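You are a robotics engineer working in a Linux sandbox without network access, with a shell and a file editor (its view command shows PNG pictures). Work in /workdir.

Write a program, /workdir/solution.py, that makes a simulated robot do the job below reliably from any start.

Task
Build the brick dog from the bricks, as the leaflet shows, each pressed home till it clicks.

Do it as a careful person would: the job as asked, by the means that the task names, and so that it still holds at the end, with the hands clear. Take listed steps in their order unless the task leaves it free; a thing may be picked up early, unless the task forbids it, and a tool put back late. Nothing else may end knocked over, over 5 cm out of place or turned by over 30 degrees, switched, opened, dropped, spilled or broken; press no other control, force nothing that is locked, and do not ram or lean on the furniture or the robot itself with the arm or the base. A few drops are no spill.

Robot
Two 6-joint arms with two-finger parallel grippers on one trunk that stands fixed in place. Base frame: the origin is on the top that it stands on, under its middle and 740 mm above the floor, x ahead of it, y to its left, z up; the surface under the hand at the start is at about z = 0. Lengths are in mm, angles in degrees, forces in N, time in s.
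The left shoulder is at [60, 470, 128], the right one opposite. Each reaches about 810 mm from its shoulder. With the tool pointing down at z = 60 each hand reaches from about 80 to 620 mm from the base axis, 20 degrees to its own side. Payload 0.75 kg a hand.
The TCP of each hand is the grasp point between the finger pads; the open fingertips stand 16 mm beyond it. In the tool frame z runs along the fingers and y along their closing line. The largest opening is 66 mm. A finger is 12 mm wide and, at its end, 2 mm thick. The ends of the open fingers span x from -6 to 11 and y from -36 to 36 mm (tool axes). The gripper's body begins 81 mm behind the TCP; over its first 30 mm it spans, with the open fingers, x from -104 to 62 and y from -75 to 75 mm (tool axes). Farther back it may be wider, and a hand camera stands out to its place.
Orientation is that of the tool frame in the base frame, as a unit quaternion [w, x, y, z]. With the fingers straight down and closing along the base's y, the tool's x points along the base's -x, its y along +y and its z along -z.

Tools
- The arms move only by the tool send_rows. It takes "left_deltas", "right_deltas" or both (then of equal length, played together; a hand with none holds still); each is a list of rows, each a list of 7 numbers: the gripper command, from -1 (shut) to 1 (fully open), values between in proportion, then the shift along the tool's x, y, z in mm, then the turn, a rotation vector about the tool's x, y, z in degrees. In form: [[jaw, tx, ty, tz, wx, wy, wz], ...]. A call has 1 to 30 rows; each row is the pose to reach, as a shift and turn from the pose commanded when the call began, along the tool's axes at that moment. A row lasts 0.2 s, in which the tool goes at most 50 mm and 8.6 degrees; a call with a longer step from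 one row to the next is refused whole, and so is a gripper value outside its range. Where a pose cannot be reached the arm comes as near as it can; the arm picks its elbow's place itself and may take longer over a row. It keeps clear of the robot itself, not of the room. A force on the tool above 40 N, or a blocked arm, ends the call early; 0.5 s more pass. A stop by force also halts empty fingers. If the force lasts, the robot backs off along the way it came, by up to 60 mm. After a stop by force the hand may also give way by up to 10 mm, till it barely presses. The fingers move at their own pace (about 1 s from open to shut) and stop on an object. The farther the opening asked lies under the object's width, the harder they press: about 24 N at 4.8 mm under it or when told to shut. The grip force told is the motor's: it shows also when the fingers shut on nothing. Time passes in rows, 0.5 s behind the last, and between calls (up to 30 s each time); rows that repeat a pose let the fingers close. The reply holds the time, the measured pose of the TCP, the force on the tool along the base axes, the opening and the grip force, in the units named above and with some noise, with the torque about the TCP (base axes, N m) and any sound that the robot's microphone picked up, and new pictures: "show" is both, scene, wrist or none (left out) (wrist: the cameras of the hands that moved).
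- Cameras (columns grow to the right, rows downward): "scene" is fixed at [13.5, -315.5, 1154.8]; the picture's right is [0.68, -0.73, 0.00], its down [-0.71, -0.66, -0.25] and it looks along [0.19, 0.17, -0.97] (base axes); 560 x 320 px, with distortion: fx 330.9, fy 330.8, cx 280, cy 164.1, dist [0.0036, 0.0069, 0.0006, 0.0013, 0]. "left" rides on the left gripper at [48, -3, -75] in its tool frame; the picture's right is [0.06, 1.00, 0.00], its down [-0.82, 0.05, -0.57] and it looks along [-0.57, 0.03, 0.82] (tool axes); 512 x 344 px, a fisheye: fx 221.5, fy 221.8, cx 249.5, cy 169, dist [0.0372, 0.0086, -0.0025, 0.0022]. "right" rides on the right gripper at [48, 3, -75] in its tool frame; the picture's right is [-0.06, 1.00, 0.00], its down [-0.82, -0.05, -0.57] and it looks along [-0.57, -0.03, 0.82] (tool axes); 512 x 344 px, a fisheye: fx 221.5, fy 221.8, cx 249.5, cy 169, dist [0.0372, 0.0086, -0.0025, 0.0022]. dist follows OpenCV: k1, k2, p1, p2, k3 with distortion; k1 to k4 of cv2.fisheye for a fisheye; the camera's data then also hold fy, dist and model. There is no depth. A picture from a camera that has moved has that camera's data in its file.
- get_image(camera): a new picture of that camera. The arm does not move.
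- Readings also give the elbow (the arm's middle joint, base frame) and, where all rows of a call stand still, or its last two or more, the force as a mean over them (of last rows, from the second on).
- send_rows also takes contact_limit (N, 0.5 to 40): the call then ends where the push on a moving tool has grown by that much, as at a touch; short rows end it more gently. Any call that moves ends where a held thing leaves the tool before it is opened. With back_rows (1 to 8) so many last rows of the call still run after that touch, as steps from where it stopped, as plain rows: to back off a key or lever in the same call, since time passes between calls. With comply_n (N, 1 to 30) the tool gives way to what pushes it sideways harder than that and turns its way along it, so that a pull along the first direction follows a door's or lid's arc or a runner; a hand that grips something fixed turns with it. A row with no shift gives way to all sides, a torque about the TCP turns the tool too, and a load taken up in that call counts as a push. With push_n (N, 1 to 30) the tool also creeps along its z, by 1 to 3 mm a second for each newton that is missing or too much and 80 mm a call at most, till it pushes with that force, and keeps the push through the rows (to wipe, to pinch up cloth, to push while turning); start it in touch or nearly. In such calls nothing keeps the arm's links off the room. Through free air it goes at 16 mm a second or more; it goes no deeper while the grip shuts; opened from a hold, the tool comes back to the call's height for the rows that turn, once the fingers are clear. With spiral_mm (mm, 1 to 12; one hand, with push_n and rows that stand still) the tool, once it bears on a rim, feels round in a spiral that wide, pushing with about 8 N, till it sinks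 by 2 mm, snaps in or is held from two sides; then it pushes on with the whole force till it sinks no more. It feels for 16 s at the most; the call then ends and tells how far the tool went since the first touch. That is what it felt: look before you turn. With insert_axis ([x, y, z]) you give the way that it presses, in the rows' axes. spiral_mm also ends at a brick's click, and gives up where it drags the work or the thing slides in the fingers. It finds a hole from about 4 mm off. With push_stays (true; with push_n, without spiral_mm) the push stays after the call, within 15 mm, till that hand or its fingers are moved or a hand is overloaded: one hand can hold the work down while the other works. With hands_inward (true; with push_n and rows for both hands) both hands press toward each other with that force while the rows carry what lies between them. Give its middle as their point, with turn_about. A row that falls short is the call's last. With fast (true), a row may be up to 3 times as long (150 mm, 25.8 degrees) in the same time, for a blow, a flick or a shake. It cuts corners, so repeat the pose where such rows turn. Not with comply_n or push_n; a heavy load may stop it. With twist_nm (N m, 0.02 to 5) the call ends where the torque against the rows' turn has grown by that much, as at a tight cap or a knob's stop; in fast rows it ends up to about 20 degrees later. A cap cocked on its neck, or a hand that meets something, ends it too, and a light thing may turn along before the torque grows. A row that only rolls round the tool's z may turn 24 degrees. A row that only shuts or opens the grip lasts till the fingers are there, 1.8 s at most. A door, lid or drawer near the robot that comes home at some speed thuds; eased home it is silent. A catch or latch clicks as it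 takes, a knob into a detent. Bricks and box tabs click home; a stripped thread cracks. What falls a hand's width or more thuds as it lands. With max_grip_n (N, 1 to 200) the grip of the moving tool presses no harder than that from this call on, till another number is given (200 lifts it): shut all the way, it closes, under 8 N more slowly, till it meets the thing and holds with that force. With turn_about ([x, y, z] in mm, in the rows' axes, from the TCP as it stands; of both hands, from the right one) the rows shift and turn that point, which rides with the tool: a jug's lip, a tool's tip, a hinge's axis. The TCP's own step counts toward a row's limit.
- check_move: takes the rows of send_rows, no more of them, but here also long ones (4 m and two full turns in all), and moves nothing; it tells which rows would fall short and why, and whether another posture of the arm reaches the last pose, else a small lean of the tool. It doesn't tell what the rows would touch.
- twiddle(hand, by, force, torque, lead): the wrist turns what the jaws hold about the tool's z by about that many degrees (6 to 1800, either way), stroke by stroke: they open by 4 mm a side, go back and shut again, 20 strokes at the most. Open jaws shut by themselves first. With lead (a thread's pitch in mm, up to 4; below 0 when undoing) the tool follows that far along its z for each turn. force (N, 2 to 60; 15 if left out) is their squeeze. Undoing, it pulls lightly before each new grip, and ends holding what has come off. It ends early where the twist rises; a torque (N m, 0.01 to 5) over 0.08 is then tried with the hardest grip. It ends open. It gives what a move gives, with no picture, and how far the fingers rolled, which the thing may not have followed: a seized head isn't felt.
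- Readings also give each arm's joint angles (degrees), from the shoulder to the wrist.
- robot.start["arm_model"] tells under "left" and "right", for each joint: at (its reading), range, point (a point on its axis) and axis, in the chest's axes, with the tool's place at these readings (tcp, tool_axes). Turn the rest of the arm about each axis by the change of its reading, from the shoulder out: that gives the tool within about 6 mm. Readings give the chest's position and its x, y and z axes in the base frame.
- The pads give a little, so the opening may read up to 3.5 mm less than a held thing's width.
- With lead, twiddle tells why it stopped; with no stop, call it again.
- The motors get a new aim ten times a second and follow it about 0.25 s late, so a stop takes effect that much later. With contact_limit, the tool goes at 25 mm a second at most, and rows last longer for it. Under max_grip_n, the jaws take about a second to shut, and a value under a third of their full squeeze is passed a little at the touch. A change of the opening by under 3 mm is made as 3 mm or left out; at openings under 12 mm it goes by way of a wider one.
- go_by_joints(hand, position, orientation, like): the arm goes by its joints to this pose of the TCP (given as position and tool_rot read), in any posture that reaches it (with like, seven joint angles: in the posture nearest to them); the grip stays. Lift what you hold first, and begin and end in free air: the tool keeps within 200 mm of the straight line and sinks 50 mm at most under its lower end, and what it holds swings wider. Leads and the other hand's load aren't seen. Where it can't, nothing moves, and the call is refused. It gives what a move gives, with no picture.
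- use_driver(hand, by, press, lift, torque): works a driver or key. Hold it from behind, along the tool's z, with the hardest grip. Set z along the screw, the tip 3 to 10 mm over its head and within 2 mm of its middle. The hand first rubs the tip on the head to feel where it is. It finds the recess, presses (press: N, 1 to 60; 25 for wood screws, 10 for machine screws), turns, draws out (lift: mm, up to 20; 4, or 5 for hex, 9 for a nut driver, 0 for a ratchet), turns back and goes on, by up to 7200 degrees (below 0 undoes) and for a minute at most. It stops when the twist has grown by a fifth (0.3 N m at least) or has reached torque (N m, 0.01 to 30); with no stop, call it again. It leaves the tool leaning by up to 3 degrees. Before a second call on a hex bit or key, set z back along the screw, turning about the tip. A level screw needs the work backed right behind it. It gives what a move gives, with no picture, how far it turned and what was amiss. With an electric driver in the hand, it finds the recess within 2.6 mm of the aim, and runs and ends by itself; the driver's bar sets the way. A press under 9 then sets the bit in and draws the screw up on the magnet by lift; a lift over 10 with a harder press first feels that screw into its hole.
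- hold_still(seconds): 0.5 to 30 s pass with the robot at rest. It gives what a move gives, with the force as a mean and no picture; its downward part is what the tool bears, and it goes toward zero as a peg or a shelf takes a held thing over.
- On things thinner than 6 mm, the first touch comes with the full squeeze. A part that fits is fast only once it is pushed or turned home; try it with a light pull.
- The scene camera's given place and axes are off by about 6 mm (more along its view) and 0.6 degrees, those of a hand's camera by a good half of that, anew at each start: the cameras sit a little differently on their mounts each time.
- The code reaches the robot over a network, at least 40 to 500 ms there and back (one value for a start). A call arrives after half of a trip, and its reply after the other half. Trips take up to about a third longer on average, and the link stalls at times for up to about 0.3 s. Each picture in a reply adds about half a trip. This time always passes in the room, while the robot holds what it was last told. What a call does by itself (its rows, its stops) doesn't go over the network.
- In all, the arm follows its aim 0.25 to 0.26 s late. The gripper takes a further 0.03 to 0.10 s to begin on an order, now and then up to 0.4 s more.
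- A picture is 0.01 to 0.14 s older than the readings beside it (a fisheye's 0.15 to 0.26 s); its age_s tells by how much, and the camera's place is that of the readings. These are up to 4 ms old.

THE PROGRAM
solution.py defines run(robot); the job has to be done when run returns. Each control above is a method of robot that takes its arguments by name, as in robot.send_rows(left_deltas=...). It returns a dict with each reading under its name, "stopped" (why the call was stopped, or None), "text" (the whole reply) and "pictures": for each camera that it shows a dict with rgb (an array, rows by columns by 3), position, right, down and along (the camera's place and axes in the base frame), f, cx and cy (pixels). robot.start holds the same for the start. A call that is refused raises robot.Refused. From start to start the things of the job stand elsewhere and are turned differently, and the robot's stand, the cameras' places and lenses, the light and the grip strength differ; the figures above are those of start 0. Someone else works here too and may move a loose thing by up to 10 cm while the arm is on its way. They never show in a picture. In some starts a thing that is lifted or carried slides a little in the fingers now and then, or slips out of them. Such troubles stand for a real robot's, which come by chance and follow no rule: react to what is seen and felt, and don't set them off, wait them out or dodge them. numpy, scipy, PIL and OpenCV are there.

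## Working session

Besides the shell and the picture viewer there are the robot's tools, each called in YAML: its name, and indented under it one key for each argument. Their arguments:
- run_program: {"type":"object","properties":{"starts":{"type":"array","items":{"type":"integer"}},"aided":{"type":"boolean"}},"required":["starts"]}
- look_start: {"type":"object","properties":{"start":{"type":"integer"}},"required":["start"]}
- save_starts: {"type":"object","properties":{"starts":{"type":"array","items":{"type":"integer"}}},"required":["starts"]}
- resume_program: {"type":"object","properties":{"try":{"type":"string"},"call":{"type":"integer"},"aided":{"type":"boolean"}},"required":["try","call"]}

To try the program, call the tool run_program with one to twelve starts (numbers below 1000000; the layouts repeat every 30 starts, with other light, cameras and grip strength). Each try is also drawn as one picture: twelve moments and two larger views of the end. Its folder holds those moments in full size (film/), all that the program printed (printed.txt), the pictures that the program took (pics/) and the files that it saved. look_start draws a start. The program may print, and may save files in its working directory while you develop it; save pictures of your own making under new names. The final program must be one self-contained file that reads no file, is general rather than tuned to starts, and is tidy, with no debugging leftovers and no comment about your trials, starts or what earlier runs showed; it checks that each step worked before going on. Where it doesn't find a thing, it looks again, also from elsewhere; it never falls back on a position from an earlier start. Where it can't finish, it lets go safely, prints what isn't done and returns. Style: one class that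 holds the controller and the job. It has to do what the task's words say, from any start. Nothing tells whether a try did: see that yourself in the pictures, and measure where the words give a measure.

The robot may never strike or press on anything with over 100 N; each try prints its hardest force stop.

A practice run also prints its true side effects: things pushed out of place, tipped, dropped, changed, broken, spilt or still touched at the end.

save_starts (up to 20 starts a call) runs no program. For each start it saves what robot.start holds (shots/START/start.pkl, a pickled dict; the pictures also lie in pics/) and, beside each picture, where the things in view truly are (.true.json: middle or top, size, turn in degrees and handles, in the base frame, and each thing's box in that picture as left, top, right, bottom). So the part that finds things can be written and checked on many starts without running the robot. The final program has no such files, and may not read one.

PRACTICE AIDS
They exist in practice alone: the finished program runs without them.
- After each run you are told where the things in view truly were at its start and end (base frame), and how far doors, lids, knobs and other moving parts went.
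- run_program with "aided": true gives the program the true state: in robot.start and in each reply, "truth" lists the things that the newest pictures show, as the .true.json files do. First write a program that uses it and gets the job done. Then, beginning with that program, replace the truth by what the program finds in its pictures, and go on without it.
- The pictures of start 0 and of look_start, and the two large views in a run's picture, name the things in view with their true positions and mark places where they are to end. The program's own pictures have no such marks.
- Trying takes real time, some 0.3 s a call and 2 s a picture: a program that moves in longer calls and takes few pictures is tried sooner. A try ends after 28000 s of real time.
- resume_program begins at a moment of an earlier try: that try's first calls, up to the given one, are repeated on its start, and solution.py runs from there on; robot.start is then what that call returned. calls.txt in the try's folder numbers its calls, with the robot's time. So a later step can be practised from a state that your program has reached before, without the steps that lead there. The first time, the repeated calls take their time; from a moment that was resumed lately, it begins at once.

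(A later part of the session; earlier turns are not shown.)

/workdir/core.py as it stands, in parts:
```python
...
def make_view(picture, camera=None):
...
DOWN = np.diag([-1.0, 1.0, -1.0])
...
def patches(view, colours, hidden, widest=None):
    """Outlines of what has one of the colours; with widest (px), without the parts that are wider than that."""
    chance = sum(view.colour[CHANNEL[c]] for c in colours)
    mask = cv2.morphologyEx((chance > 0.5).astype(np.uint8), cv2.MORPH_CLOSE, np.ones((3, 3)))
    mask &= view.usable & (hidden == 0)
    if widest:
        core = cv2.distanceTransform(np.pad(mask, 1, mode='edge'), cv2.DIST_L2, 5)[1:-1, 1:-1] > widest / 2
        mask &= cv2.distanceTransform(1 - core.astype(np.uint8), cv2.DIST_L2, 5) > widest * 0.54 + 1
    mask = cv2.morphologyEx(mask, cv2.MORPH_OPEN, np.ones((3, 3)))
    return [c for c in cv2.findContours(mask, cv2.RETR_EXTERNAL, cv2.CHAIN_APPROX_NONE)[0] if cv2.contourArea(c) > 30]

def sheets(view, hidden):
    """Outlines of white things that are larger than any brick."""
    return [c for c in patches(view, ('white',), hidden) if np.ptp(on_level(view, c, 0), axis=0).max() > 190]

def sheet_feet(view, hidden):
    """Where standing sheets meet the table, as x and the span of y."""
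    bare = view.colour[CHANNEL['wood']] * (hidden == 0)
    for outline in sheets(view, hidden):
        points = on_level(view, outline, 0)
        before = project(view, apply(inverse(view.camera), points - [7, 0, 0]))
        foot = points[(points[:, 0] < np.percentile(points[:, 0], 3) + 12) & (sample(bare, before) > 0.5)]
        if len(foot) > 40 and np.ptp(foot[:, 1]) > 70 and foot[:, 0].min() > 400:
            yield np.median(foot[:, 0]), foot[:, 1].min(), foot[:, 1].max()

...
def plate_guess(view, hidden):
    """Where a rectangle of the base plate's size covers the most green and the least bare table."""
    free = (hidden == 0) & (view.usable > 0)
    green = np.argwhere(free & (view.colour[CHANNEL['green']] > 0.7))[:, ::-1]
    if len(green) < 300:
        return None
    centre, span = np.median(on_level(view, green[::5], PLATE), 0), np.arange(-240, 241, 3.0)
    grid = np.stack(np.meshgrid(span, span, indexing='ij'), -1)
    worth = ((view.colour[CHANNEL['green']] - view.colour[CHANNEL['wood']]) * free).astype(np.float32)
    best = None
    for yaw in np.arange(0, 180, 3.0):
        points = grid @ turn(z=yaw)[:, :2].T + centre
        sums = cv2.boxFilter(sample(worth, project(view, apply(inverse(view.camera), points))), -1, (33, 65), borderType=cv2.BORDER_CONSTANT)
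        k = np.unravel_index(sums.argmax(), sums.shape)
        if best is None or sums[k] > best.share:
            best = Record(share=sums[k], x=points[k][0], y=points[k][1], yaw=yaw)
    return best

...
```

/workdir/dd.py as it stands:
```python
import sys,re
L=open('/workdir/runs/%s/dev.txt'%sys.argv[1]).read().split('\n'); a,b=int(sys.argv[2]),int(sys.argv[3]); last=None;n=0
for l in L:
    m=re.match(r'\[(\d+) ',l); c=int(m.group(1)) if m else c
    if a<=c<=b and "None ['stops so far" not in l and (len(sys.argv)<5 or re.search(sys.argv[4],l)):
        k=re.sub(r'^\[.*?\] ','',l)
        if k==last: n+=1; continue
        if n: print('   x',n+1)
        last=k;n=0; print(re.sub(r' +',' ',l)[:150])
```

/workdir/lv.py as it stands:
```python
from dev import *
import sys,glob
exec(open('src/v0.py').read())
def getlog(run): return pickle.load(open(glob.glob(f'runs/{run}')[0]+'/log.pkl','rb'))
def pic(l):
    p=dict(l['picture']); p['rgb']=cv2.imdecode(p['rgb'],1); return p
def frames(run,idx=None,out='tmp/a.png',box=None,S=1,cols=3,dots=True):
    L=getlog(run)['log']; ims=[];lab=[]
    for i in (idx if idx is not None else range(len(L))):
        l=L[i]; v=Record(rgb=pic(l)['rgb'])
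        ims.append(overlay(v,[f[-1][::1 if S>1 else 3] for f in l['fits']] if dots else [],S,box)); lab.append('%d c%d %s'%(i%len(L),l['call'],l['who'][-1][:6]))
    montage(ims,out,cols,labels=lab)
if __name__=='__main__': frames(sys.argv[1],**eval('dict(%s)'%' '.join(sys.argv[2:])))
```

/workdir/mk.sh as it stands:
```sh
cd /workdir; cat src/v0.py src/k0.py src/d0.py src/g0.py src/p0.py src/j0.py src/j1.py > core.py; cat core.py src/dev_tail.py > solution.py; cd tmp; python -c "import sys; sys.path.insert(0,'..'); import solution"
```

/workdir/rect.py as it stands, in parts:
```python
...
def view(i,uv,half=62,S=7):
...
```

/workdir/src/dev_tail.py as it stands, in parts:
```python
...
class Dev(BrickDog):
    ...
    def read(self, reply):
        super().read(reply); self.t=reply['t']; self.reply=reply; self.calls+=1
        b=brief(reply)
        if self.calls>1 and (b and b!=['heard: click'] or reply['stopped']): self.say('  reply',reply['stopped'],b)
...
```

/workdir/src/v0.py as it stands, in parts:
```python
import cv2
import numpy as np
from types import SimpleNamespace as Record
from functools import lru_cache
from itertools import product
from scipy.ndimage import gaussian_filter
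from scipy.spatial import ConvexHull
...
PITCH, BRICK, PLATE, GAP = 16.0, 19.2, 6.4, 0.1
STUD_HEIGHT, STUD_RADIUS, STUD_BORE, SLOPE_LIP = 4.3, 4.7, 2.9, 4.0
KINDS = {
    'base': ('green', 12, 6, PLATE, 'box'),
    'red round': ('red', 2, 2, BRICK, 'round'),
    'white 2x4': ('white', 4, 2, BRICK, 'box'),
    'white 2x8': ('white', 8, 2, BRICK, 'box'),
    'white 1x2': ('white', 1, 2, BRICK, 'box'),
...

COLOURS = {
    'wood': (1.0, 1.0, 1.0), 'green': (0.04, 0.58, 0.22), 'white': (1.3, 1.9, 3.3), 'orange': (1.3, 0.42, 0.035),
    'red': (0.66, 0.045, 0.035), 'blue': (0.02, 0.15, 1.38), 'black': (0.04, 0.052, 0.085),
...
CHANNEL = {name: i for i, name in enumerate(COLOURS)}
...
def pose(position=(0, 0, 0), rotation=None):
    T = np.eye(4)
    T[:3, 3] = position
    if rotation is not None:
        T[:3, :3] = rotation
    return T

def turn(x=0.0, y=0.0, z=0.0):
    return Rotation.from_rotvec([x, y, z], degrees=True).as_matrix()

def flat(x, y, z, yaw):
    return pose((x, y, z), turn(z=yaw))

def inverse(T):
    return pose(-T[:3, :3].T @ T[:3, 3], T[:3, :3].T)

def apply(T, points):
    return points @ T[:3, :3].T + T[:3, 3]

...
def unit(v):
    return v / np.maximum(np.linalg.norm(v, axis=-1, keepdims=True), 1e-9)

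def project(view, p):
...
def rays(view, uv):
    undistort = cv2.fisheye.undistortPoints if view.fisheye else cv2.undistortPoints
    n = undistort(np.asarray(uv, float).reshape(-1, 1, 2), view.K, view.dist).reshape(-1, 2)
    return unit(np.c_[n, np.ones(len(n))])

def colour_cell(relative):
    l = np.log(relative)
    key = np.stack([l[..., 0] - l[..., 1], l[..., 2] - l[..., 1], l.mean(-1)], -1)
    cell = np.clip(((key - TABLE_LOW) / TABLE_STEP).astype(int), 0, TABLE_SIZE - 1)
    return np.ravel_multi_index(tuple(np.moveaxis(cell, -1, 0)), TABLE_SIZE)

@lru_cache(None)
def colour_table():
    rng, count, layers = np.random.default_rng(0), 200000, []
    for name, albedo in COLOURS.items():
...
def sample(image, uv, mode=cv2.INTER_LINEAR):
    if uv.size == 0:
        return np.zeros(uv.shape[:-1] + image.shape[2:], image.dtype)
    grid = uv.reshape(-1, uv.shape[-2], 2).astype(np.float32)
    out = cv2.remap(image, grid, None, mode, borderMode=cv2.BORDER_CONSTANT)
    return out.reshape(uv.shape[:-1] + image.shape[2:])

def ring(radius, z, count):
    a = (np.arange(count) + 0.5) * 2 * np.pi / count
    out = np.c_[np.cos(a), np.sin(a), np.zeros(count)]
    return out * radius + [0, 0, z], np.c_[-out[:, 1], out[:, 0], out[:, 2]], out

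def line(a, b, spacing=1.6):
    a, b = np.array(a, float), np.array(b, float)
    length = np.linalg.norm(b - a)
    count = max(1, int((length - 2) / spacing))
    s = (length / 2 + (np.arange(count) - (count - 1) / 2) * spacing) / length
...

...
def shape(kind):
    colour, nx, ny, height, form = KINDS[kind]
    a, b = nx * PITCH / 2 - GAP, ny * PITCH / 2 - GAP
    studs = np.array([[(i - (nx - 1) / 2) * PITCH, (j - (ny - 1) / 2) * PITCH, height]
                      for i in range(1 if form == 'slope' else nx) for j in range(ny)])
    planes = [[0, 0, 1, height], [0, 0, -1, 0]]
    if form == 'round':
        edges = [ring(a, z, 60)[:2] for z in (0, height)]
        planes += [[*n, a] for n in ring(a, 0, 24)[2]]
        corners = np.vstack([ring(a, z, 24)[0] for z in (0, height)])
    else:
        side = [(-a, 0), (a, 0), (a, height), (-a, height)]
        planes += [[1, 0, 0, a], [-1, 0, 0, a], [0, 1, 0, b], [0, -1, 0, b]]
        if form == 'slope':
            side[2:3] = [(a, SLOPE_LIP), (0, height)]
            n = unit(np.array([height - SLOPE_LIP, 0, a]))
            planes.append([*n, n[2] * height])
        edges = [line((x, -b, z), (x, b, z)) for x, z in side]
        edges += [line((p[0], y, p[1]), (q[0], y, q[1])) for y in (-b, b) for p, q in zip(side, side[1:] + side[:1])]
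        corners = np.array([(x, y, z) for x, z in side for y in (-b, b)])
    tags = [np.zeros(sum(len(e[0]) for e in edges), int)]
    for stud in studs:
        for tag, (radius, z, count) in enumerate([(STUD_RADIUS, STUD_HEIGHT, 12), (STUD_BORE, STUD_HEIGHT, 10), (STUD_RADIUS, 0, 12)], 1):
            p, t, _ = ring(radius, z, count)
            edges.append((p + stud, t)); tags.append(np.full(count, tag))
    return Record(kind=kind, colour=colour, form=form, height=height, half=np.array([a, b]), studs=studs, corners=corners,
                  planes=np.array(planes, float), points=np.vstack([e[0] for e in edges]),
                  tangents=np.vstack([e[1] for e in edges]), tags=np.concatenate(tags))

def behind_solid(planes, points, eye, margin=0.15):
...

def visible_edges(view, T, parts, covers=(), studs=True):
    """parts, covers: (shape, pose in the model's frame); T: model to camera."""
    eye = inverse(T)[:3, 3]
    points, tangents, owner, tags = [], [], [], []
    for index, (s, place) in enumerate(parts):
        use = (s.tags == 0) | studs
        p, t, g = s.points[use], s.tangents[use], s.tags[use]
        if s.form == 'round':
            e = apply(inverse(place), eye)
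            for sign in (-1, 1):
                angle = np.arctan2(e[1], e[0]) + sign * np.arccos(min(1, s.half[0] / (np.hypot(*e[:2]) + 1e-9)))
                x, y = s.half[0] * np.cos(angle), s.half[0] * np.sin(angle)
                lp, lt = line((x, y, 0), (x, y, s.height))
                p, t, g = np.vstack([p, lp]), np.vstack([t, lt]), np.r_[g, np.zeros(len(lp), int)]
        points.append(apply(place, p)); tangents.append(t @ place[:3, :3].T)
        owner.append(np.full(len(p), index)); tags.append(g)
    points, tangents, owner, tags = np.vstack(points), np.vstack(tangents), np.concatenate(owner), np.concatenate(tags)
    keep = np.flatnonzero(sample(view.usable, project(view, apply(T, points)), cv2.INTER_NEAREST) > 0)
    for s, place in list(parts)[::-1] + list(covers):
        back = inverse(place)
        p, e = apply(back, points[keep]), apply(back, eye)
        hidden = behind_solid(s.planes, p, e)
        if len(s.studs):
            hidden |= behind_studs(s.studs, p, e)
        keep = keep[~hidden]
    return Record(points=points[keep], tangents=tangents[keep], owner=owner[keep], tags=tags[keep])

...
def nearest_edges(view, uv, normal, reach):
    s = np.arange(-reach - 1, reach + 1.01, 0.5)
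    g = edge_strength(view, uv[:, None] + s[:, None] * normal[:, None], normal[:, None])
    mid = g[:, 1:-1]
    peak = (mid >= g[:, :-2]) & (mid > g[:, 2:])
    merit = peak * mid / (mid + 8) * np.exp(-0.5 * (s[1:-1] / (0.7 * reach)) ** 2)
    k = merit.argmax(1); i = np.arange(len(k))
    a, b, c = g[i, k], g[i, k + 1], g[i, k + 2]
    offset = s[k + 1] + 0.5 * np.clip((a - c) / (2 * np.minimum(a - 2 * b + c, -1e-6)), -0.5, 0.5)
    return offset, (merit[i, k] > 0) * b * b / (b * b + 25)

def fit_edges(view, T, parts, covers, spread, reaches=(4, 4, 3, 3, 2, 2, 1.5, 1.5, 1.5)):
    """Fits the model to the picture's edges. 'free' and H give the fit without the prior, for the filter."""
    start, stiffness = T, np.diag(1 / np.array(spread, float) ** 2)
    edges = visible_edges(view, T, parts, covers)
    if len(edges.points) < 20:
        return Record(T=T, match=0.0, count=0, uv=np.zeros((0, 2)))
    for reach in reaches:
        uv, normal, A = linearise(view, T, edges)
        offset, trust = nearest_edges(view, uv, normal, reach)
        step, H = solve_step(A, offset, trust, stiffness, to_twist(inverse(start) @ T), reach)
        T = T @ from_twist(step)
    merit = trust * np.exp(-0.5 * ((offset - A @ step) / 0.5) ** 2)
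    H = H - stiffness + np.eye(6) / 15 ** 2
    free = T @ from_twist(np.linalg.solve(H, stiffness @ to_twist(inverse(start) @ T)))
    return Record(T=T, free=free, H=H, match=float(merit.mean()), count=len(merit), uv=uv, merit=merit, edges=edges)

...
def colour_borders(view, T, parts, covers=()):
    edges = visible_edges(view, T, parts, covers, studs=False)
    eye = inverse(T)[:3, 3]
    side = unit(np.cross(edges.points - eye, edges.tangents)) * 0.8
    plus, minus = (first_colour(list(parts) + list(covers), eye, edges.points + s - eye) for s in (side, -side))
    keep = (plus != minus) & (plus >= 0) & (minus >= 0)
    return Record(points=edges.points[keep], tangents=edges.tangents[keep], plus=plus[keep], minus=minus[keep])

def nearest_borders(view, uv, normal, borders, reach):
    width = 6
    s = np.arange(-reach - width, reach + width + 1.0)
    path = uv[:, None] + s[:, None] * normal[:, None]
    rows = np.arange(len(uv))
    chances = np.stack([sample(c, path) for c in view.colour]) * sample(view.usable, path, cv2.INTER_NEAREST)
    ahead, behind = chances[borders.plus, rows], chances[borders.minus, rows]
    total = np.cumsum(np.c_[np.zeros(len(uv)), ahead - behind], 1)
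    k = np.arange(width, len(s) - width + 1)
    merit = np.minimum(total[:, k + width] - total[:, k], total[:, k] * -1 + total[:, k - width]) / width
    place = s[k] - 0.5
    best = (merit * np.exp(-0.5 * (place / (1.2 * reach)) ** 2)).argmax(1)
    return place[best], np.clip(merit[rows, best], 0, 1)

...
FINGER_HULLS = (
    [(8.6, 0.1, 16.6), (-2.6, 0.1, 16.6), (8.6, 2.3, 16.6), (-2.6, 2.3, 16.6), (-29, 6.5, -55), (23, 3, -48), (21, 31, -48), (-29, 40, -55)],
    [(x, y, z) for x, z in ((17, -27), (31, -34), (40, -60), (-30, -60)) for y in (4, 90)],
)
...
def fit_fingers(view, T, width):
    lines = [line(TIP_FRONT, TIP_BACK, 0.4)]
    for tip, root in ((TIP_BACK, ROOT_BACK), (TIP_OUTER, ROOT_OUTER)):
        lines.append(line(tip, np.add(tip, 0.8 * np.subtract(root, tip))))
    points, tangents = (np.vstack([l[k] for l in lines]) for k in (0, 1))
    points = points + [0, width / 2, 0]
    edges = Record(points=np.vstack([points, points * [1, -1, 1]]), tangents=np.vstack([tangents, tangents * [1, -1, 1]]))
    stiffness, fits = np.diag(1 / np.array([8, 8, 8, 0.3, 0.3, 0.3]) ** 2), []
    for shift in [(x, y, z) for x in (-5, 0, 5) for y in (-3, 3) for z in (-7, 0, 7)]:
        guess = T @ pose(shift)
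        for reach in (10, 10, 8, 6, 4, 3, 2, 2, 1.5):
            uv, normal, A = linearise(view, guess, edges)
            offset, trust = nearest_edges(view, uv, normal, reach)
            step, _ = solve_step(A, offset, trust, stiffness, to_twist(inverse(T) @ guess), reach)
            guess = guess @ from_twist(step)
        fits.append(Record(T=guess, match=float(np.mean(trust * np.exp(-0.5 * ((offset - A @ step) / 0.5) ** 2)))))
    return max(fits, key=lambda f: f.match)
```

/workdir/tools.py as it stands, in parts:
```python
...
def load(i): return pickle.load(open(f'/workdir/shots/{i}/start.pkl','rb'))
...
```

```bash
cd /workdir && python dd.py 025_start6 150 400 | tail -22; ls runs/025_start6; tail -5 runs/025_start6/calls.txt | cut -c1-300; grep -n check_move runs/025_start0/calls.txt | head -3 | cut -c1-400
```

```text
[204 566] put down
[204 566] SETBACK there is no free way
[204 566] put down
[204 566] SETBACK there is no free way
[204 566] put down
[204 566] SETBACK there is no free way
[204 566] put down
[204 566] SETBACK there is no free way
[204 566] put down
[204 566] SETBACK there is no free way
[204 566] put down
[204 566] SETBACK there is no free way
[204 566] put down
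[204 566] SETBACK there is no free way
[204 566] Traceback (most recent call last):
 File "solution.py", line 1564, in run
 try: J.build()
 ~~~~~~~^^
 File "solution.py", line 1478, in build
 raise Setback('the %s is not on' % step.kind)
<run_path>.Setback: the white 2x8 is not on

calls.txt
dev.txt
film
film.png
log.pkl
pics
printed.txt
solution.py
3859 1022.4 s check_move
3860 1022.5 s check_move
3861 1022.6 s check_move
3862 1022.8 s check_move
3863 1022.9 s check_move
95:95 205.0 s check_move
120:120 264.3 s check_move
121:121 264.5 s check_move
```

```bash
cd /workdir && cat t17.py; cat dev.py; cat fr.py dv.py; ls
```

```text
from dev import *
from core import *
import sys
from multiprocessing import Pool
def setup(i):
    J=BrickDog(Record(start=load(i)))
    for k,c,y in truth(i):
        if k=='base': J.dog=J.new_thing('base',flat(c[0],c[1],0,y))
        else: J.loose.append(J.new_thing(k,flat(c[0],c[1],0,y),known=True,detail=1,banned=[]))
    return J
def one(i):
    J=setup(i); out='%d dog %s\n'%(i,J.state[J.dog.slots]); t=time.time()
    for _ in range(2):
        J.state[J.dog.slots[2]]+=180
        c=[J.easiest(s,J.obstacles(later=J.steps[:s.number])) for s in J.steps]
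        if max(c)>3: out+='   '+' '.join('%.0f'%x for x in c)+'\n'
    P=[(t.kind,J.best_pick(t,J.place_of(t),J.obstacles(t))) for t in J.loose]
    out+='   '+', '.join('%s %s'%(k,p and '%.0f/%.0f'%(p.cost,p.way.cost)) for k,p in P if p is None or p.cost>4)
    return out.replace('\n','|')
if __name__=='__main__':
    for o in Pool(2).map(one,range(30)): print(o)
import sys; sys.path.insert(0,'/workdir/src')
from tools import montage, load
import pickle, json, time, cv2, numpy as np
np.set_printoptions(suppress=True,precision=2,linewidth=160)
def overlay(view,uvs,S=3,box=None,cols=((0,255,255),(255,0,255),(255,255,0),(0,0,255))):
    im=(255*(view.rgb[...,::-1]/255.)**0.75).astype(np.uint8)
    x0,y0,x1,y1=box or (0,0,im.shape[1],im.shape[0])
    x0=max(0,int(x0));y0=max(0,int(y0))
    im=cv2.resize(im[y0:int(y1),x0:int(x1)],None,fx=S,fy=S,interpolation=cv2.INTER_CUBIC)
    for uv,c in zip(uvs,cols*20):
        for u,v in uv: cv2.circle(im,(int(round(((u-x0+.5)*S-.5)*4)),int(round(((v-y0+.5)*S-.5)*4))),3,c,-1,cv2.LINE_AA,2)
    return im
PAL=np.array([(60,100,120),(0,200,0),(255,255,255),(0,140,255),(0,0,255),(255,80,0),(0,0,0)],np.float32)
def colim(v): return (np.stack(v.colour,-1)@PAL).astype(np.uint8)
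from scipy.spatial.transform import Rotation
def qR(q): return Rotation.from_quat([*q[1:],q[0]]).as_matrix()
NAMES={'green base plate':'base','white two-by-four brick':'white 2x4','red round brick':'red round','orange two-by-two brick':'orange 2x2','white two-by-eight brick':'white 2x8','black two-by-three brick':'black 2x3','orange two-by-three brick':'orange 2x3','orange two-by-two sloped brick':'orange slope','blue two-by-three building plate':'blue plate','white one-by-two brick':'white 1x2','orange two-by-four brick':'orange 2x4','black round plate':'black round','black two-by-two sloped brick':'black slope'}
def truth(i):
    T={}
    for c in ['scene','left','right']:
        for t in json.load(open(f'/workdir/shots/{i%30}/pics/000_{c}.true.json'))['things']: T[(t['name'],tuple(t['centre']))]=t
    return [(NAMES[t['name']],t['centre'],t['yaw']) for t in T.values()]
from lv import *
run=sys.argv[1]; calls=eval(sys.argv[2]); kw=eval('dict(%s)'%' '.join(sys.argv[3:]))
L=getlog(run)['log']; idx=[i for i,l in enumerate(L) if l['call'] in calls]
for i in idx: print(L[i]['call'],L[i]['who'][-2:],[(f[0],round(f[1],2),f[2]) for f in L[i]['fits']][:8])
frames(run,idx,**kw)
import sys,glob,re
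run=sys.argv[1]; pat=sys.argv[2] if len(sys.argv)>2 else r'SETBACK|Trace|Error|TOP|reply|look at|put down|gone|moved|rejected|File'
for d in sorted(glob.glob(f'/workdir/runs/{run}*')):
    L=open(d+'/dev.txt').read().split('\n'); n=sum('lying' in l for l in L); done=sum('DONE' in l for l in L)
    print('==',d.split('/')[-1],open(d+'/printed.txt').read().strip()[-60:],'lyings',n)
    out=[l[:200] for l in L if re.search(pat,l)]; mx=int(sys.argv[3]) if len(sys.argv)>3 else 25
    print('\n'.join(out[:mx])); 
    if len(out)>mx: print('... %d more; last:'%(len(out)-mx),out[-1])
core.py
dd.py
dev.py
dv.py
explib.py
fr.py
lv.py
mk.sh
pics
plot.py
rect.py
runs
shots
solution.py
src
src_old4
start0
t1.py
t10.py
t11.py
t12.py
t13.py
t14.py
t15.py
t16.py
t17.py
t18.py
t19.py
t2.py
t3.py
t4.py
t5.py
t6.py
t7.py
t8.py
t9.py
tmp
tools.py
tr.py
```

```bash
cd /workdir && grep -h -B1 -A3 "left the tool" runs/025_start5/dev.txt | cut -c1-400; grep -h "reply" runs/025*/dev.txt | grep -v "stops so far\|heard" | sed 's/^\[[0-9 ]*\] *//' | cut -c1-330 | sort | uniq -c | sort -rn | head; python - <<'E'
import sys; sys.path.insert(0,'.')
from dev import *
from core import *
for i in range(0,30,3):
    s=load(i); v=make_view(s['pictures']['scene'])
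    print(i,np.round(list(sheet_feet(v,np.zeros_like(v.usable)))).tolist())
print(load(0)['arm_model']['left']['range'])
E
```

```text
[672 3566] put down
[673 3572]   reply stopped in row 19 (left hand): the held thing left the tool; the commanded pose is now the measured one ['stopped in row 19 (left hand): the held thing left the tool; the commanded pose is now the measured one']
[673 3572] SETBACK a move was stopped
[675 3575] look at [-102.53   29.58] 105
[679 3585] look at [-53.78 213.87] 105
      1 reply stopped in row 19 (left hand): the held thing left the tool; the commanded pose is now the measured one ['stopped in row 19 (left hand): the held thing left the tool; the commanded pose is now the measured one']
      1 reply None ["right hand out of reach, approached as far as the arm can: row 1 (row 1: the arm would meet the robot's body; short by 7.0 mm and 0.0 degrees)"]
      1 reply None ["left hand out of reach, approached as far as the arm can: row 7 (row 7: the arm would meet the robot's body; short by 4.0 mm and 1.0 degrees)"]
0 [[1176.0, -392.0, -123.0]]
3 []
6 [[550.0, -294.0, 77.0]]
9 [[560.0, -386.0, 44.0]]
12 []
15 [[541.0, -19.0, 167.0], [538.0, 662.0, 770.0]]
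18 [[528.0, -265.0, 156.0]]
21 [[565.0, -87.0, 1008.0]]
24 [[477.0, -225.0, 207.0]]
27 [[542.0, -185.0, 763.0]]
[[-175.0, 175.0], [-104.0, 70.0], [0.0, 0.0], [2.0, 178.0], [-175.0, 175.0], [-105.0, 126.0], [-175.0, 175.0]]
```

```bash
cd /workdir && cp -r src src_old5 && python - <<'E'
import re
def sub(path, pairs):
    s=open(path).read()
    for a,b in pairs:
        assert s.count(a)==1,(path,a,s.count(a))
        s=s.replace(a,b)
    open(path,'w').write(s)
sub('src/v0.py',[
('''import cv2
import numpy as np
from types import SimpleNamespace as Record
from functools import lru_cache
from itertools import product
''','''"""Builds the brick dog of the leaflet on its base plate, with the hand cameras as the only guide. Units: mm, degrees, N."""
import re
from functools import lru_cache
from itertools import product
from types import SimpleNamespace as Record

import cv2
import numpy as np
'''),
('STUD_HEIGHT, STUD_RADIUS, STUD_BORE, SLOPE_LIP = 4.3, 4.7, 2.9, 4.0','STUD_HEIGHT, STUD_RADIUS, STUD_BORE, SLOPE_LIP, WALL = 4.3, 4.7, 2.9, 4.0, 2.6'),
('KINDS = {\n','KINDS = {  # colour, studs along and across, height, form\n'),
('COLOURS = {\n','COLOURS = {  # linear RGB, as a multiple of the table\'s wood\n'),
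('''        corners = np.vstack([ring(a, z, 24)[0] for z in (0, height)])
''','''        corners = np.vstack([ring(a, z, 24)[0] for z in (0, height)])
        hollow = [ring(a - WALL, 0, 50)[:2]]
'''),
('''        corners = np.array([(x, y, z) for x, z in side for y in (-b, b)])
    tags = [np.zeros(sum(len(e[0]) for e in edges), int)]
    for stud in studs:
        for tag, (radius, z, count) in enumerate([(STUD_RADIUS, STUD_HEIGHT, 12), (STUD_BORE, STUD_HEIGHT, 10), (STUD_RADIUS, 0, 12)], 1):
            p, t, _ = ring(radius, z, count)
            edges.append((p + stud, t)); tags.append(np.full(count, tag))
    return Record(kind=kind, colour=colour, form=form, height=height, half=np.array([a, b]), studs=studs, corners=corners,
                  planes=np.array(planes, float), points=np.vstack([e[0] for e in edges]),
                  tangents=np.vstack([e[1] for e in edges]), tags=np.concatenate(tags))
''','''        corners = np.array([(x, y, z) for x, z in side for y in (-b, b)])
        inner = np.array([(1, 1, 0), (-1, 1, 0), (-1, -1, 0), (1, -1, 0)]) * [a - WALL, b - WALL, 0]
        hollow = [line(p, q) for p, q in zip(inner, np.roll(inner, 1, 0))]
    rings = [ring(STUD_RADIUS, STUD_HEIGHT, 12), ring(STUD_BORE, STUD_HEIGHT, 10), ring(STUD_RADIUS, 0, 12)]
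    knobs = [(p + stud, t) for stud in studs for p, t, _ in rings]
    return Record(kind=kind, colour=colour, form=form, height=height, half=np.array([a, b]), studs=studs, corners=corners,
                  planes=np.array(planes, float), edges=joined(edges), knobs=joined(knobs), hollow=joined(hollow))
'''),
('''@lru_cache(None)
def shape(kind):
''','''def joined(curves):
    """Points and tangents of several curves as one."""
    return tuple(np.vstack(column) for column in zip(*curves))

@lru_cache(None)
def shape(kind):
    """A piece's faces and edges; the origin is in the middle of its underside, and a slope falls toward x."""
'''),
('''def visible_edges(view, T, parts, covers=(), studs=True):''','''def visible_edges(view, T, parts, covers=(), details=True):'''),
('''    points, tangents, owner, tags = [], [], [], []
    for index, (s, place) in enumerate(parts):
        use = (s.tags == 0) | studs
        p, t, g = s.points[use], s.tangents[use], s.tags[use]
        if s.form == 'round':
            e = apply(inverse(place), eye)
            for sign in (-1, 1):
                angle = np.arctan2(e[1], e[0]) + sign * np.arccos(min(1, s.half[0] / (np.hypot(*e[:2]) + 1e-9)))
                x, y = s.half[0] * np.cos(angle), s.half[0] * np.sin(angle)
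                lp, lt = line((x, y, 0), (x, y, s.height))
                p, t, g = np.vstack([p, lp]), np.vstack([t, lt]), np.r_[g, np.zeros(len(lp), int)]
        points.append(apply(place, p)); tangents.append(t @ place[:3, :3].T)
        owner.append(np.full(len(p), index)); tags.append(g)
    points, tangents, owner, tags = np.vstack(points), np.vstack(tangents), np.concatenate(owner), np.concatenate(tags)
''','''    curves = []
    for s, place in parts:
        e = apply(inverse(place), eye)
        own = [s.edges] + [s.knobs if e[2] > 0 else s.hollow] * details
        for sign in (-1, 1) if s.form == 'round' else ():
            angle = np.arctan2(e[1], e[0]) + sign * np.arccos(min(1, s.half[0] / (np.hypot(*e[:2]) + 1e-9)))
            x, y = s.half[0] * np.cos(angle), s.half[0] * np.sin(angle)
            own.append(line((x, y, 0), (x, y, s.height)))
        curves += [(apply(place, p), t @ place[:3, :3].T) for p, t in own]
    points, tangents = joined(curves)
'''),
('return Record(points=points[keep], tangents=tangents[keep], owner=owner[keep], tags=tags[keep])','return Record(points=points[keep], tangents=tangents[keep])'),
('    k = merit.argmax(1); i = np.arange(len(k))','    i, k = np.arange(len(uv)), merit.argmax(1)'),
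('match=float(merit.mean()), count=len(merit), uv=uv, merit=merit, edges=edges)','match=float(merit.mean()), count=len(merit), uv=uv)'),
('covers, studs=False)','covers, details=False)'),
('total[:, k] * -1 + total[:, k - width]','total[:, k - width] - total[:, k]'),
('    points, tangents = (np.vstack([l[k] for l in lines]) for k in (0, 1))','    points, tangents = joined(lines)'),
('''    l = np.log(relative)
    key = np.stack([l[..., 0] - l[..., 1], l[..., 2] - l[..., 1], l.mean(-1)], -1)''','''    logs = np.log(relative)
    key = np.stack([logs[..., 0] - logs[..., 1], logs[..., 2] - logs[..., 1], logs.mean(-1)], -1)'''),
])
E
cat > src/d0.py <<'E'

# Finding things in a picture

COMPASS = np.c_[np.cos(np.arange(24) * np.pi / 12), np.sin(np.arange(24) * np.pi / 12)]
FAMILIES = (('white', 'black'), ('orange',), ('red',), ('blue',))
UP, UPRIGHT = np.array([0.0, 0.0, 1.0]), np.eye(4)

def symmetry(kind):
    s = shape(kind)
    return 360 if s.form == 'slope' else 90 if s.half[0] == s.half[1] else 180

def family(kind):
    return next(colours for colours in FAMILIES if KINDS[kind][0] in colours)

@lru_cache(None)
def hull_points(kind):
    s = shape(kind)
    points = np.vstack([s.corners] + [stud + ring(STUD_RADIUS, STUD_HEIGHT, 6)[0] for stud in s.studs])
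    return points[ConvexHull(points).vertices]

def resting(kind, rotation, level=0.0):
    """The pose of a turned piece with its middle over the origin and its lowest point on a level."""
    x, y, _ = rotation[:, 2] * shape(kind).height / 2
    return pose((-x, -y, level - (hull_points(kind) @ rotation[2]).min()), rotation)

@lru_cache(None)
def attitudes(kind):
    """All the ways that a fallen piece may be tipped, each with whether it then lies flat on a face."""
    ways = []
    for tilt in range(0, 181, 15):
        step = 15 if 30 < tilt < 150 else 30 if tilt % 180 else 360
        for side in range(0, symmetry(kind), step):
            rotation = turn(y=tilt) @ turn(z=side)
            ways.append((rotation, (shape(kind).planes[:, :3] @ rotation[2]).min() < -0.99))
    return ways

def finger_hulls(width):
    return [(np.array(hull, float) + [0, width / 2, 0]) * [1, side, 1] for hull in FINGER_HULLS for side in (-1, 1)]

def shadow_mask(view, hulls):
    mask, back = np.zeros(view.usable.shape, np.uint8), inverse(view.camera)
    for corners in hulls:
        for face in apply(back, corners)[ConvexHull(corners).simplices]:
            border = np.vstack([np.linspace(a, b, 8) for a, b in zip(face, np.roll(face, -1, 0))])
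            if border[:, 2].max() > 0:
                cv2.fillPoly(mask, [project(view, border).round().astype(np.int32)], 1)
    return mask

def on_level(view, uv, z):
    directions, eye = rays(view, uv) @ view.camera[:3, :3].T, view.camera[:3, 3]
    return eye + directions * ((z - eye[2]) / np.minimum(directions[:, 2:], -0.05))

def is_below(view, point):
    eye = view.camera[:3, 3]
    return np.linalg.norm(point[:2] - eye[:2]) < 1.25 * eye[2] + 20

def patches(view, colours, hidden, widest=None):
    """Outlines of what has one of the colours; with widest (px), without the parts that are wider than that."""
    chance = sum(view.colour[CHANNEL[c]] for c in colours)
    mask = cv2.morphologyEx((chance > 0.5).astype(np.uint8), cv2.MORPH_CLOSE, np.ones((3, 3)))
    mask &= view.usable & (hidden == 0)
    if widest:
        core = cv2.distanceTransform(np.pad(mask, 1, mode='edge'), cv2.DIST_L2, 5)[1:-1, 1:-1] > widest / 2
        mask &= cv2.distanceTransform(1 - core.astype(np.uint8), cv2.DIST_L2, 5) > widest * 0.54 + 1
    mask = cv2.morphologyEx(mask, cv2.MORPH_OPEN, np.ones((3, 3)))
    return [c for c in cv2.findContours(mask, cv2.RETR_EXTERNAL, cv2.CHAIN_APPROX_NONE)[0] if cv2.contourArea(c) > 30]

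def sheets(view, hidden):
    """Outlines of white things that are larger than any brick."""
    return [c for c in patches(view, ('white',), hidden) if np.ptp(on_level(view, c, 0), axis=0).max() > 190]

def sheet_feet(view, hidden):
    """Where standing sheets meet the table, as x and the span of y."""
    bare = view.colour[CHANNEL['wood']] * (hidden == 0)
    for outline in sheets(view, hidden):
        points = on_level(view, outline, 0)
        before = project(view, apply(inverse(view.camera), points - [7, 0, 0]))
        foot = points[(points[:, 0] < np.percentile(points[:, 0], 3) + 12) & (sample(bare, before) > 0.5)]
        if len(foot) > 40 and np.ptp(foot[:, 1]) > 70 and foot[:, 0].min() > 400:
            yield np.median(foot[:, 0]), foot[:, 1].min(), foot[:, 1].max()

def sheet_mask(view, hidden, foot):
    """The pixels of the leaflet; where its foot is known, without a white brick that lies before it."""
    mask = cv2.drawContours(np.zeros_like(hidden), sheets(view, hidden), -1, 1, cv2.FILLED)
    v, u = np.nonzero(mask)
    if foot and len(u):
        points = on_level(view, np.c_[u, v], 0)
        mask[v, u] = (points[:, 0] > foot[0] - 6) | (points[:, 1] < foot[1] - 30) | (points[:, 1] > foot[2] + 30)
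    return mask

def blobs(view, hidden, foot, families=FAMILIES):
    """Coloured patches. 'cut' is the share of the outline that something hides; 'sure' tells the directions without."""
    sheet = sheet_mask(view, hidden, foot)
    blocked, beside = (cv2.dilate(mask, np.ones((3, 3), np.uint8)) for mask in (hidden | (1 - view.usable), sheet))
    for colours in families:
        for contour in patches(view, colours, hidden | sheet, 70 * view.K[0, 0] / (view.camera[2, 3] - BRICK)):
            u, v = contour[:, 0].T
            moments, spans = cv2.moments(cv2.convexHull(contour)), contour[:, 0] @ COMPASS.T
            touching = (blocked | beside)[v, u]
            yield Record(colours=colours, shares={c: view.colour[CHANNEL[c]][v, u].mean() for c in colours},
                         spans=spans.max(0), sure=touching[spans.argmax(0)] == 0, cut=(blocked[v, u] if foot else touching).mean(),
                         centre=np.array([moments['m10'], moments['m01']]) / moments['m00'], area=moments['m00'])

def outline_guesses(view, blob, kind, rest=UPRIGHT):
    """Places and turns at which the silhouette of a piece that rests so fits the blob, with the misfit in mm."""
    s, points, level = shape(kind), apply(rest, hull_points(kind)), abs(rest[2, 2]) > 0.99
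    centre = on_level(view, blob.centre, (points[:, 2].min() + points[:, 2].max()) / 2 - 1)[0] * [1, 1, 0]
    yaws = np.arange(0, symmetry(kind) if level else 360, 3.0)
    turns = Rotation.from_rotvec(np.outer(yaws, UP), degrees=True).as_matrix()
    back = inverse(view.camera)
    uv = project(view, apply(back, points @ turns.transpose(0, 2, 1) + centre))
    J = (project(view, apply(back, centre + np.eye(3)[:2])) - project(view, apply(back, centre))).T
    size, weights = np.sqrt(abs(np.linalg.det(J))), np.where(blob.sure, 1.0, 0.1)
    gaps = blob.spans - (uv @ COMPASS.T).max(1) - (1.2 if s.colour == 'black' else 0.3)
    shifts = np.linalg.lstsq(COMPASS @ J * weights[:, None], (gaps * weights).T, rcond=None)[0].T
    gaps -= shifts @ (COMPASS @ J).T
    gaps = np.where(blob.sure | (gaps > 0), gaps, 0.1 * gaps)
    misfit = np.sqrt(gaps.var(1) + 0.3 * gaps.mean(1) ** 2) / size
    if s.form == 'round' and level:
        chosen = range(0, len(yaws), 5)
    else:
        chosen = np.flatnonzero((misfit <= np.roll(misfit, 1)) & (misfit < np.roll(misfit, -1)))
        chosen = sorted(chosen, key=lambda k: misfit[k])[:2 if level and s.form == 'box' else 4]
    return [Record(kind=kind, misfit=misfit[k], size=size, place=flat(*(centre[:2] + shifts[k]), 0, yaws[k]) @ rest) for k in chosen]

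def judge(view, blob, guess, covers, spread, slack=2.5):
    """Fits a guess to the picture's edges, about its middle and along the table's axes, and scores it."""
    s, reach = shape(guess.kind), max(3, slack * guess.size)
    frame = pose(apply(guess.place, UP * s.height / 2))
    part = inverse(frame) @ guess.place
    guess.fit = fit_edges(view, inverse(view.camera) @ frame, [(s, part)], [(c, inverse(frame) @ p) for c, p in covers],
                          spread, (reach, reach, max(3, reach / 2), 2, 2, 1.5, 1.5))
    guess.place = view.camera @ guess.fit.T @ part
    guess.score = (guess.fit.match - 0.15) * guess.fit.count ** 0.45 - 0.5 * guess.misfit + blob.shares[s.colour]
    return guess

def identify(view, blob, covers, spread):
    """The upright pieces on the table that the blob may be, the likeliest first."""
    guesses = [g for kind in KINDS if KINDS[kind][0] in blob.colours for g in outline_guesses(view, blob, kind)]
    blob.misfits = {g.kind: g.misfit for g in sorted(guesses, key=lambda g: -g.misfit)}
    least = min(blob.misfits.values(), default=0)
    guesses = [judge(view, blob, g, covers, spread) for g in guesses
               if g.misfit < min(least + 1.5, 2.8 + 0.03 * shape(g.kind).half[0])]
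    return sorted((g for g in guesses if g.fit.match > 0.4), key=lambda g: -g.score)

def fallen_guess(view, blob, kind, levels, covers):
    """The pose, tipped in any way and on any of the levels, in which a piece explains the blob best."""
    flats, tipped = [], []
    for (rotation, is_flat), level in product(attitudes(kind), levels):
        (flats if is_flat else tipped).extend(outline_guesses(view, blob, kind, resting(kind, rotation, level)))
    flats, tipped = (sorted((g for g in group if g.misfit < 4), key=lambda g: g.misfit)[:40] for group in (flats, tipped))
    for guess in flats:
        judge(view, blob, guess, covers, (5, 5, 2, 1, 1, 5)).score += 0.5
    for guess in tipped:
        judge(view, blob, guess, covers, (5, 5, 4, 8, 8, 6), 3.5)
    return max(flats + tipped, key=lambda g: g.score, default=None)

def plate_guess(view, hidden):
    """Where a rectangle of the base plate's size covers the most green and the least bare table."""
    free = (hidden == 0) & (view.usable > 0)
    green = np.argwhere(free & (view.colour[CHANNEL['green']] > 0.7))[:, ::-1]
    if len(green) < 300:
        return None
    centre, span = np.median(on_level(view, green[::5], PLATE), 0), np.arange(-240, 241, 3.0)
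    grid = np.stack(np.meshgrid(span, span, indexing='ij'), -1)
    worth = ((view.colour[CHANNEL['green']] - view.colour[CHANNEL['wood']]) * free).astype(np.float32)
    best = None
    for yaw in np.arange(0, 180, 3.0):
        points = grid @ turn(z=yaw)[:, :2].T + centre
        cover = sample(worth, project(view, apply(inverse(view.camera), points)))
        sums = cv2.boxFilter(cover, -1, (33, 65), borderType=cv2.BORDER_CONSTANT)
        k = np.unravel_index(sums.argmax(), sums.shape)
        if best is None or sums[k] > best.share:
            best = Record(share=sums[k], x=points[k][0], y=points[k][1], yaw=yaw)
    return best
E
cat > src/g0.py <<'E'

# The hand's shape, obstacles and grasps

TIP = np.array([3.0, 0.0, 16.0])
BODY_BOXES = (((-35, 35), (-78, 78), (-110, -68)), ((35, 64), (-14, 14), (-100, -62)),
              ((-118, -30), (-28, 28), (-160, -85)), ((-40, 40), (-40, 40), (-245, -110)))
LEAFLET_LEAN = 21.0

def down(x, y, z, yaw):
    return pose((x, y, z), turn(z=yaw) @ DOWN)

def raised(T, lift):
    return pose((0, 0, lift)) @ T

def turned_about(T, pivot, rotation):
    return pose(pivot, rotation) @ pose(-np.asarray(pivot)) @ T

def box_surface(spans, spacing):
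    axes = [np.linspace(low, high, int((high - low) / spacing) + 2) for low, high in spans]
    points = np.stack(np.meshgrid(*axes), -1).reshape(-1, 3)
    return points[np.isclose(points[..., None], np.array(spans)).any((1, 2))]

@lru_cache(None)
def brick_points(kind):
    s = shape(kind)
    return s.corners if s.form == 'round' else box_surface([*np.c_[-s.half, s.half], (0, s.height)], 11)

@lru_cache(None)
def hand_parts():
    corners = np.array(FINGER_HULLS[0])
    tip, root = corners[[0, 1, 3, 2]], corners[[5, 4, 7, 6]]
    rims = [tip + (root - tip) * s for s in np.linspace(0, 1.1, 13) ** 1.5]
    finger = np.vstack([rim + (np.roll(rim, 1, 0) - rim) * s for rim in rims for s in (0, 1 / 3, 2 / 3)])
    return finger, np.vstack([box_surface(spans, 22) for spans in BODY_BOXES])

def hand_points(width):
    finger, body = hand_parts()
    finger = finger + [0, width / 2, 0]
    return np.vstack([finger, finger * [1, -1, 1], body])

def solid(place, half, top, rounding=0.0):
    """An upright box with rounded sides that reaches down without end."""
    return Record(back=inverse(place), half=np.array(half, float), top=top, rounding=rounding)

TABLE = solid(UPRIGHT, (3000, 3000), -1)

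def part_solids(s, place):
    if place[2, 2] < 0.99:
        points = apply(place, hull_points(s.kind))
        centre, size, yaw = cv2.minAreaRect(points[:, :2].astype(np.float32))
        return [solid(flat(*centre, 0, yaw), np.array(size) / 2, points[:, 2].max())]
    rounding = s.half[0] if s.form == 'round' else 0.0
    studs = solid(place @ pose(s.studs.mean(0)), np.ptp(s.studs[:, :2], axis=0) / 2 + STUD_RADIUS, STUD_HEIGHT, STUD_RADIUS)
    return [solid(place, s.half, s.height, rounding), studs]

def leaflet_solid(x, y_from, y_to):
    foot = pose((x - 3, (y_from + y_to) / 2, 0), turn(y=LEAFLET_LEAN))
    return solid(foot @ pose((100, 0, 0)), (100, (y_to - y_from) / 2 + 5), 300)

def distances(solids, points):
    """Signed distance from each solid to each point."""
    back = np.array([s.back for s in solids])
    rounding, top = np.array([[s.rounding, s.top] for s in solids]).T[..., None]
    local = points @ back[:, :3, :3].transpose(0, 2, 1) + back[:, None, :3, 3]
    x, y = np.moveaxis(np.abs(local[..., :2]) - np.array([s.half for s in solids])[:, None], -1, 0) + rounding
    side = np.hypot(np.maximum(x, 0), np.maximum(y, 0)) + np.minimum(np.maximum(x, y), 0) - rounding
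    above = local[..., 2] - top
    return np.hypot(np.maximum(side, 0), np.maximum(above, 0)) + np.minimum(np.maximum(side, above), 0)

def rooms(solids, tool, points):
    """Room between each solid and points that ride on the tool; those far from the fingertips need more."""
    return (distances(solids, apply(tool, points)) - 0.05 * np.clip(TIP[2] - points[:, 2], 0, 120)).min(1)

def clearance(solids, tool, points):
    return float(rooms(solids, tool, points).min())

@lru_cache(None)
def grasps(kind):
    """Ways to hold an upright brick, the most upright first. Only from the level ones can it be set on studs."""
    s, ways = shape(kind), []
    skews = (0,) if s.form == 'round' else (0, 24, -24)
    for yaw, skew in product(range(0, 360, 15 if s.form == 'round' else 90), skews):
        across = 1 if yaw % 180 == 0 or s.form == 'round' else 0
        width = 2 * s.half[across]
        span = width + (7 + 0.1 * width) * bool(skew)
        if span > 50 or (s.form == 'slope' and across == 0):
            continue
        for pitch, roll in product((0, 8, -8, 16, -16, 24, -24, 32, -32), (0, 5, -5, 10, -10)):
            dip = 5.6 * abs(np.sin(np.radians(pitch))) + width / 2 * abs(np.sin(np.radians(roll)))
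            height = 7.5 + 0.5 * dip if s.height == BRICK else 2.0 + 0.7 * dip
            if height > s.height - 2.2:
                continue
            centre = pose((-5.5 if s.form == 'slope' else 0, 0, height + 3))
            tool, held = (centre @ down(0, 0, 0, yaw + k * skew) @ pose(rotation=turn(y=pitch) @ turn(x=k * roll)) @ pose(3 * UP - TIP)
                          for k in (1, 0))
            cost = (pitch / 12) ** 2 + abs(roll) * 0.8 + (width > 40) + 0.5 * (yaw % 90 != 0) + (width < 20) + 7 * bool(skew)
            ways.append(Record(tool=tool, held=held, width=width, span=span, cost=cost, level=roll == skew == 0,
                               key=(yaw, skew, pitch, roll)))
    return sorted(ways, key=lambda way: way.cost)

def landing_cost(kind, up):
    """How far from upright a brick ends that is let go on the table with this direction of its own pointing up."""
    s = shape(kind)
    normals = s.planes[:, :3]
    heights = ((hull_points(kind) - mass_centre(kind)) @ normals.T).max(0)
    downs = -unit(up + 0.22 * np.vstack([np.eye(3), -np.eye(3)]))
    faces = (downs @ normals.T / heights).argmax(1)
    return float(np.mean(10 * (1 + normals[faces, 2]) + 0.15 * heights[faces] + 2 * (1 - (downs * normals[faces]).sum(1))))

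def mass_centre(kind):
    s = shape(kind)
    return np.array([-2.5 if s.form == 'slope' else 0, 0, s.height / 2])

def best_release(kind, grip, width):
    """The pose over the table in which to let go of a held brick so that it ends as near upright as the hand allows."""
    hand, options = hand_points(width + 10), []
    if clearance([TABLE], inverse(grip), hand) > 0.5:
        return Record(lie=UPRIGHT, cost=landing_cost(kind, UP))
    for pitch, roll in [(p, 0) for p in range(-66, 67, 6)] + [(0, r) for r in range(-60, 61, 6) if r]:
        lie = resting(kind, DOWN @ turn(y=pitch) @ turn(x=roll) @ grip[:3, :3])
        drop = max(0, 1.5 - clearance([TABLE], lie @ inverse(grip), hand))
        cost = landing_cost(kind, lie[2, :3]) + (drop / 10) ** 2 + (pitch / 70) ** 2 + (roll / 40) ** 2
        options.append(Record(lie=raised(lie, drop), cost=cost))
    return min(options, key=lambda option: option.cost)

def righting_grasps(kind, up):
    """Ways to hold a brick that has fallen over; first those from which the hand can turn it farthest back."""
    s, points, ways = shape(kind), hull_points(kind), []
    axes = {'box': np.eye(3), 'slope': np.eye(3)[1:], 'round': np.vstack([np.c_[COMPASS[:12], np.zeros(12)], UP])}[s.form]
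    middle = np.array([-6.5 if s.form == 'slope' else 0, 0, s.height / 2])
    for (index, axis), sign, pitch in product(enumerate(axes), (1, -1), range(-48, 49, 8)):
        along = points @ axis
        if np.ptp(along) > 50 or abs(axis @ up) > (0.14 if s.form == 'round' and not axis[2] else 0.5):
            continue
        across, ahead = sign * axis, -unit(up - (up @ axis) * axis)
        rotation = np.c_[np.cross(across, ahead), across, ahead] @ turn(y=pitch)
        centre = middle + axis * ((along.min() + along.max()) / 2 - middle @ axis)
        lowest = (points @ up).min() + 2 + 4 * abs(np.sin(np.radians(pitch)))
        centre = centre + up * max(0, lowest - (centre + 3 * rotation[:, 2]) @ up)
        tool = pose(centre, rotation) @ pose(3 * UP - TIP)
        cost = best_release(kind, inverse(tool), np.ptp(along)).cost + (pitch / 40) ** 2
        ways.append(Record(tool=tool, held=tool, width=np.ptp(along), span=np.ptp(along) + 2, cost=2 * cost, level=False,
                           key=(index, sign, pitch)))
    return sorted(ways, key=lambda way: way.cost)
E
cat > src/p0.py <<'E'

# The leaflet

LEAFLET = (  # piece; its middle in studs from the plate's middle, toward the nose and to the side; its level in plates; its turn
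    ('white 2x4', -4, 0, 1, 90), ('white 2x4', 2, 0, 1, 90), ('red round', 5, 0, 1, 0),
    ('orange 2x2', -4, 0, 4, 0), ('orange 2x2', 2, 0, 4, 0),
    ('white 2x8', -1, 0, 7, 0),
    ('orange 2x3', 1.5, 0, 10, 0), ('black 2x3', -1.5, 0, 10, 0), ('orange 2x2', -4, 0, 10, 0),
    ('blue plate', 1.5, 0, 13, 0), ('orange slope', -4, 0, 13, 0),
    ('white 2x4', 2, 0, 14, 0), ('white 1x2', -4.5, 0, 16, 0),
    ('orange 2x4', 1, 0, 17, 90), ('black round', 3, 0, 17, 0),
    ('orange 2x2', 1, 0, 20, 0),
    ('black slope', 1, -2, 20, -90), ('black slope', 1, 2, 20, 90),
)

def leaflet_steps():
    """The steps, each with the direction that leads away from a piece already beside it."""
    steps = []
    for number, (kind, x, y, level, yaw) in enumerate(LEAFLET):
        step = Record(number=number, kind=kind, site=flat(x * PITCH, y * PITCH, level * PLATE, yaw), away=np.zeros(2),
                      on_neck=x == 1 and y == 0, overhangs=y != 0, relays=0, pushes=0, popped=False)
        for other in steps:
            offset = step.site[:3, 3] - other.site[:3, 3]
            span = sum(np.abs(s.site[:2, :2]) @ shape(s.kind).half for s in (step, other))
            if offset[2] == 0 and (np.abs(offset[:2]) < span + 1).all():
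                step.away = unit(offset[:2])
        steps.append(step)
    return steps

def lying_of(kind, site, gap):
    """How a piece lies that is off its site by gap: at worst aside, and on average shifted and above."""
    studs = shape(kind).studs * [1, 1, 0]
    moved = apply(gap, studs) - studs
    return Record(aside=np.linalg.norm(moved[:, :2], axis=1).max(), shift=site[:2, :2] @ moved[:, :2].mean(0),
                  above=moved[:, 2].mean(), gap=gap)

def pushing_poses(step):
    """Poses with the fingertips on two rows of studs, and their opening. An ear alone would lever the head off,
    so there the second finger bears on the far side of the head."""
    x, y, z = shape(step.kind).studs.mean(0) + UP * STUD_HEIGHT
    x, turned, opening = (x - PITCH, 90, 2 * PITCH - 2) if step.overhangs else (x, 0, PITCH - 2)
    return [step.site @ down(x, y, z, turned + yaw) @ pose(rotation=turn(y=pitch)) @ pose(-TIP)
            for pitch in (0, 8, -8, 16, -16, 24, -24) for yaw in (0, 180)], opening
E
```

```text
(no output)
```

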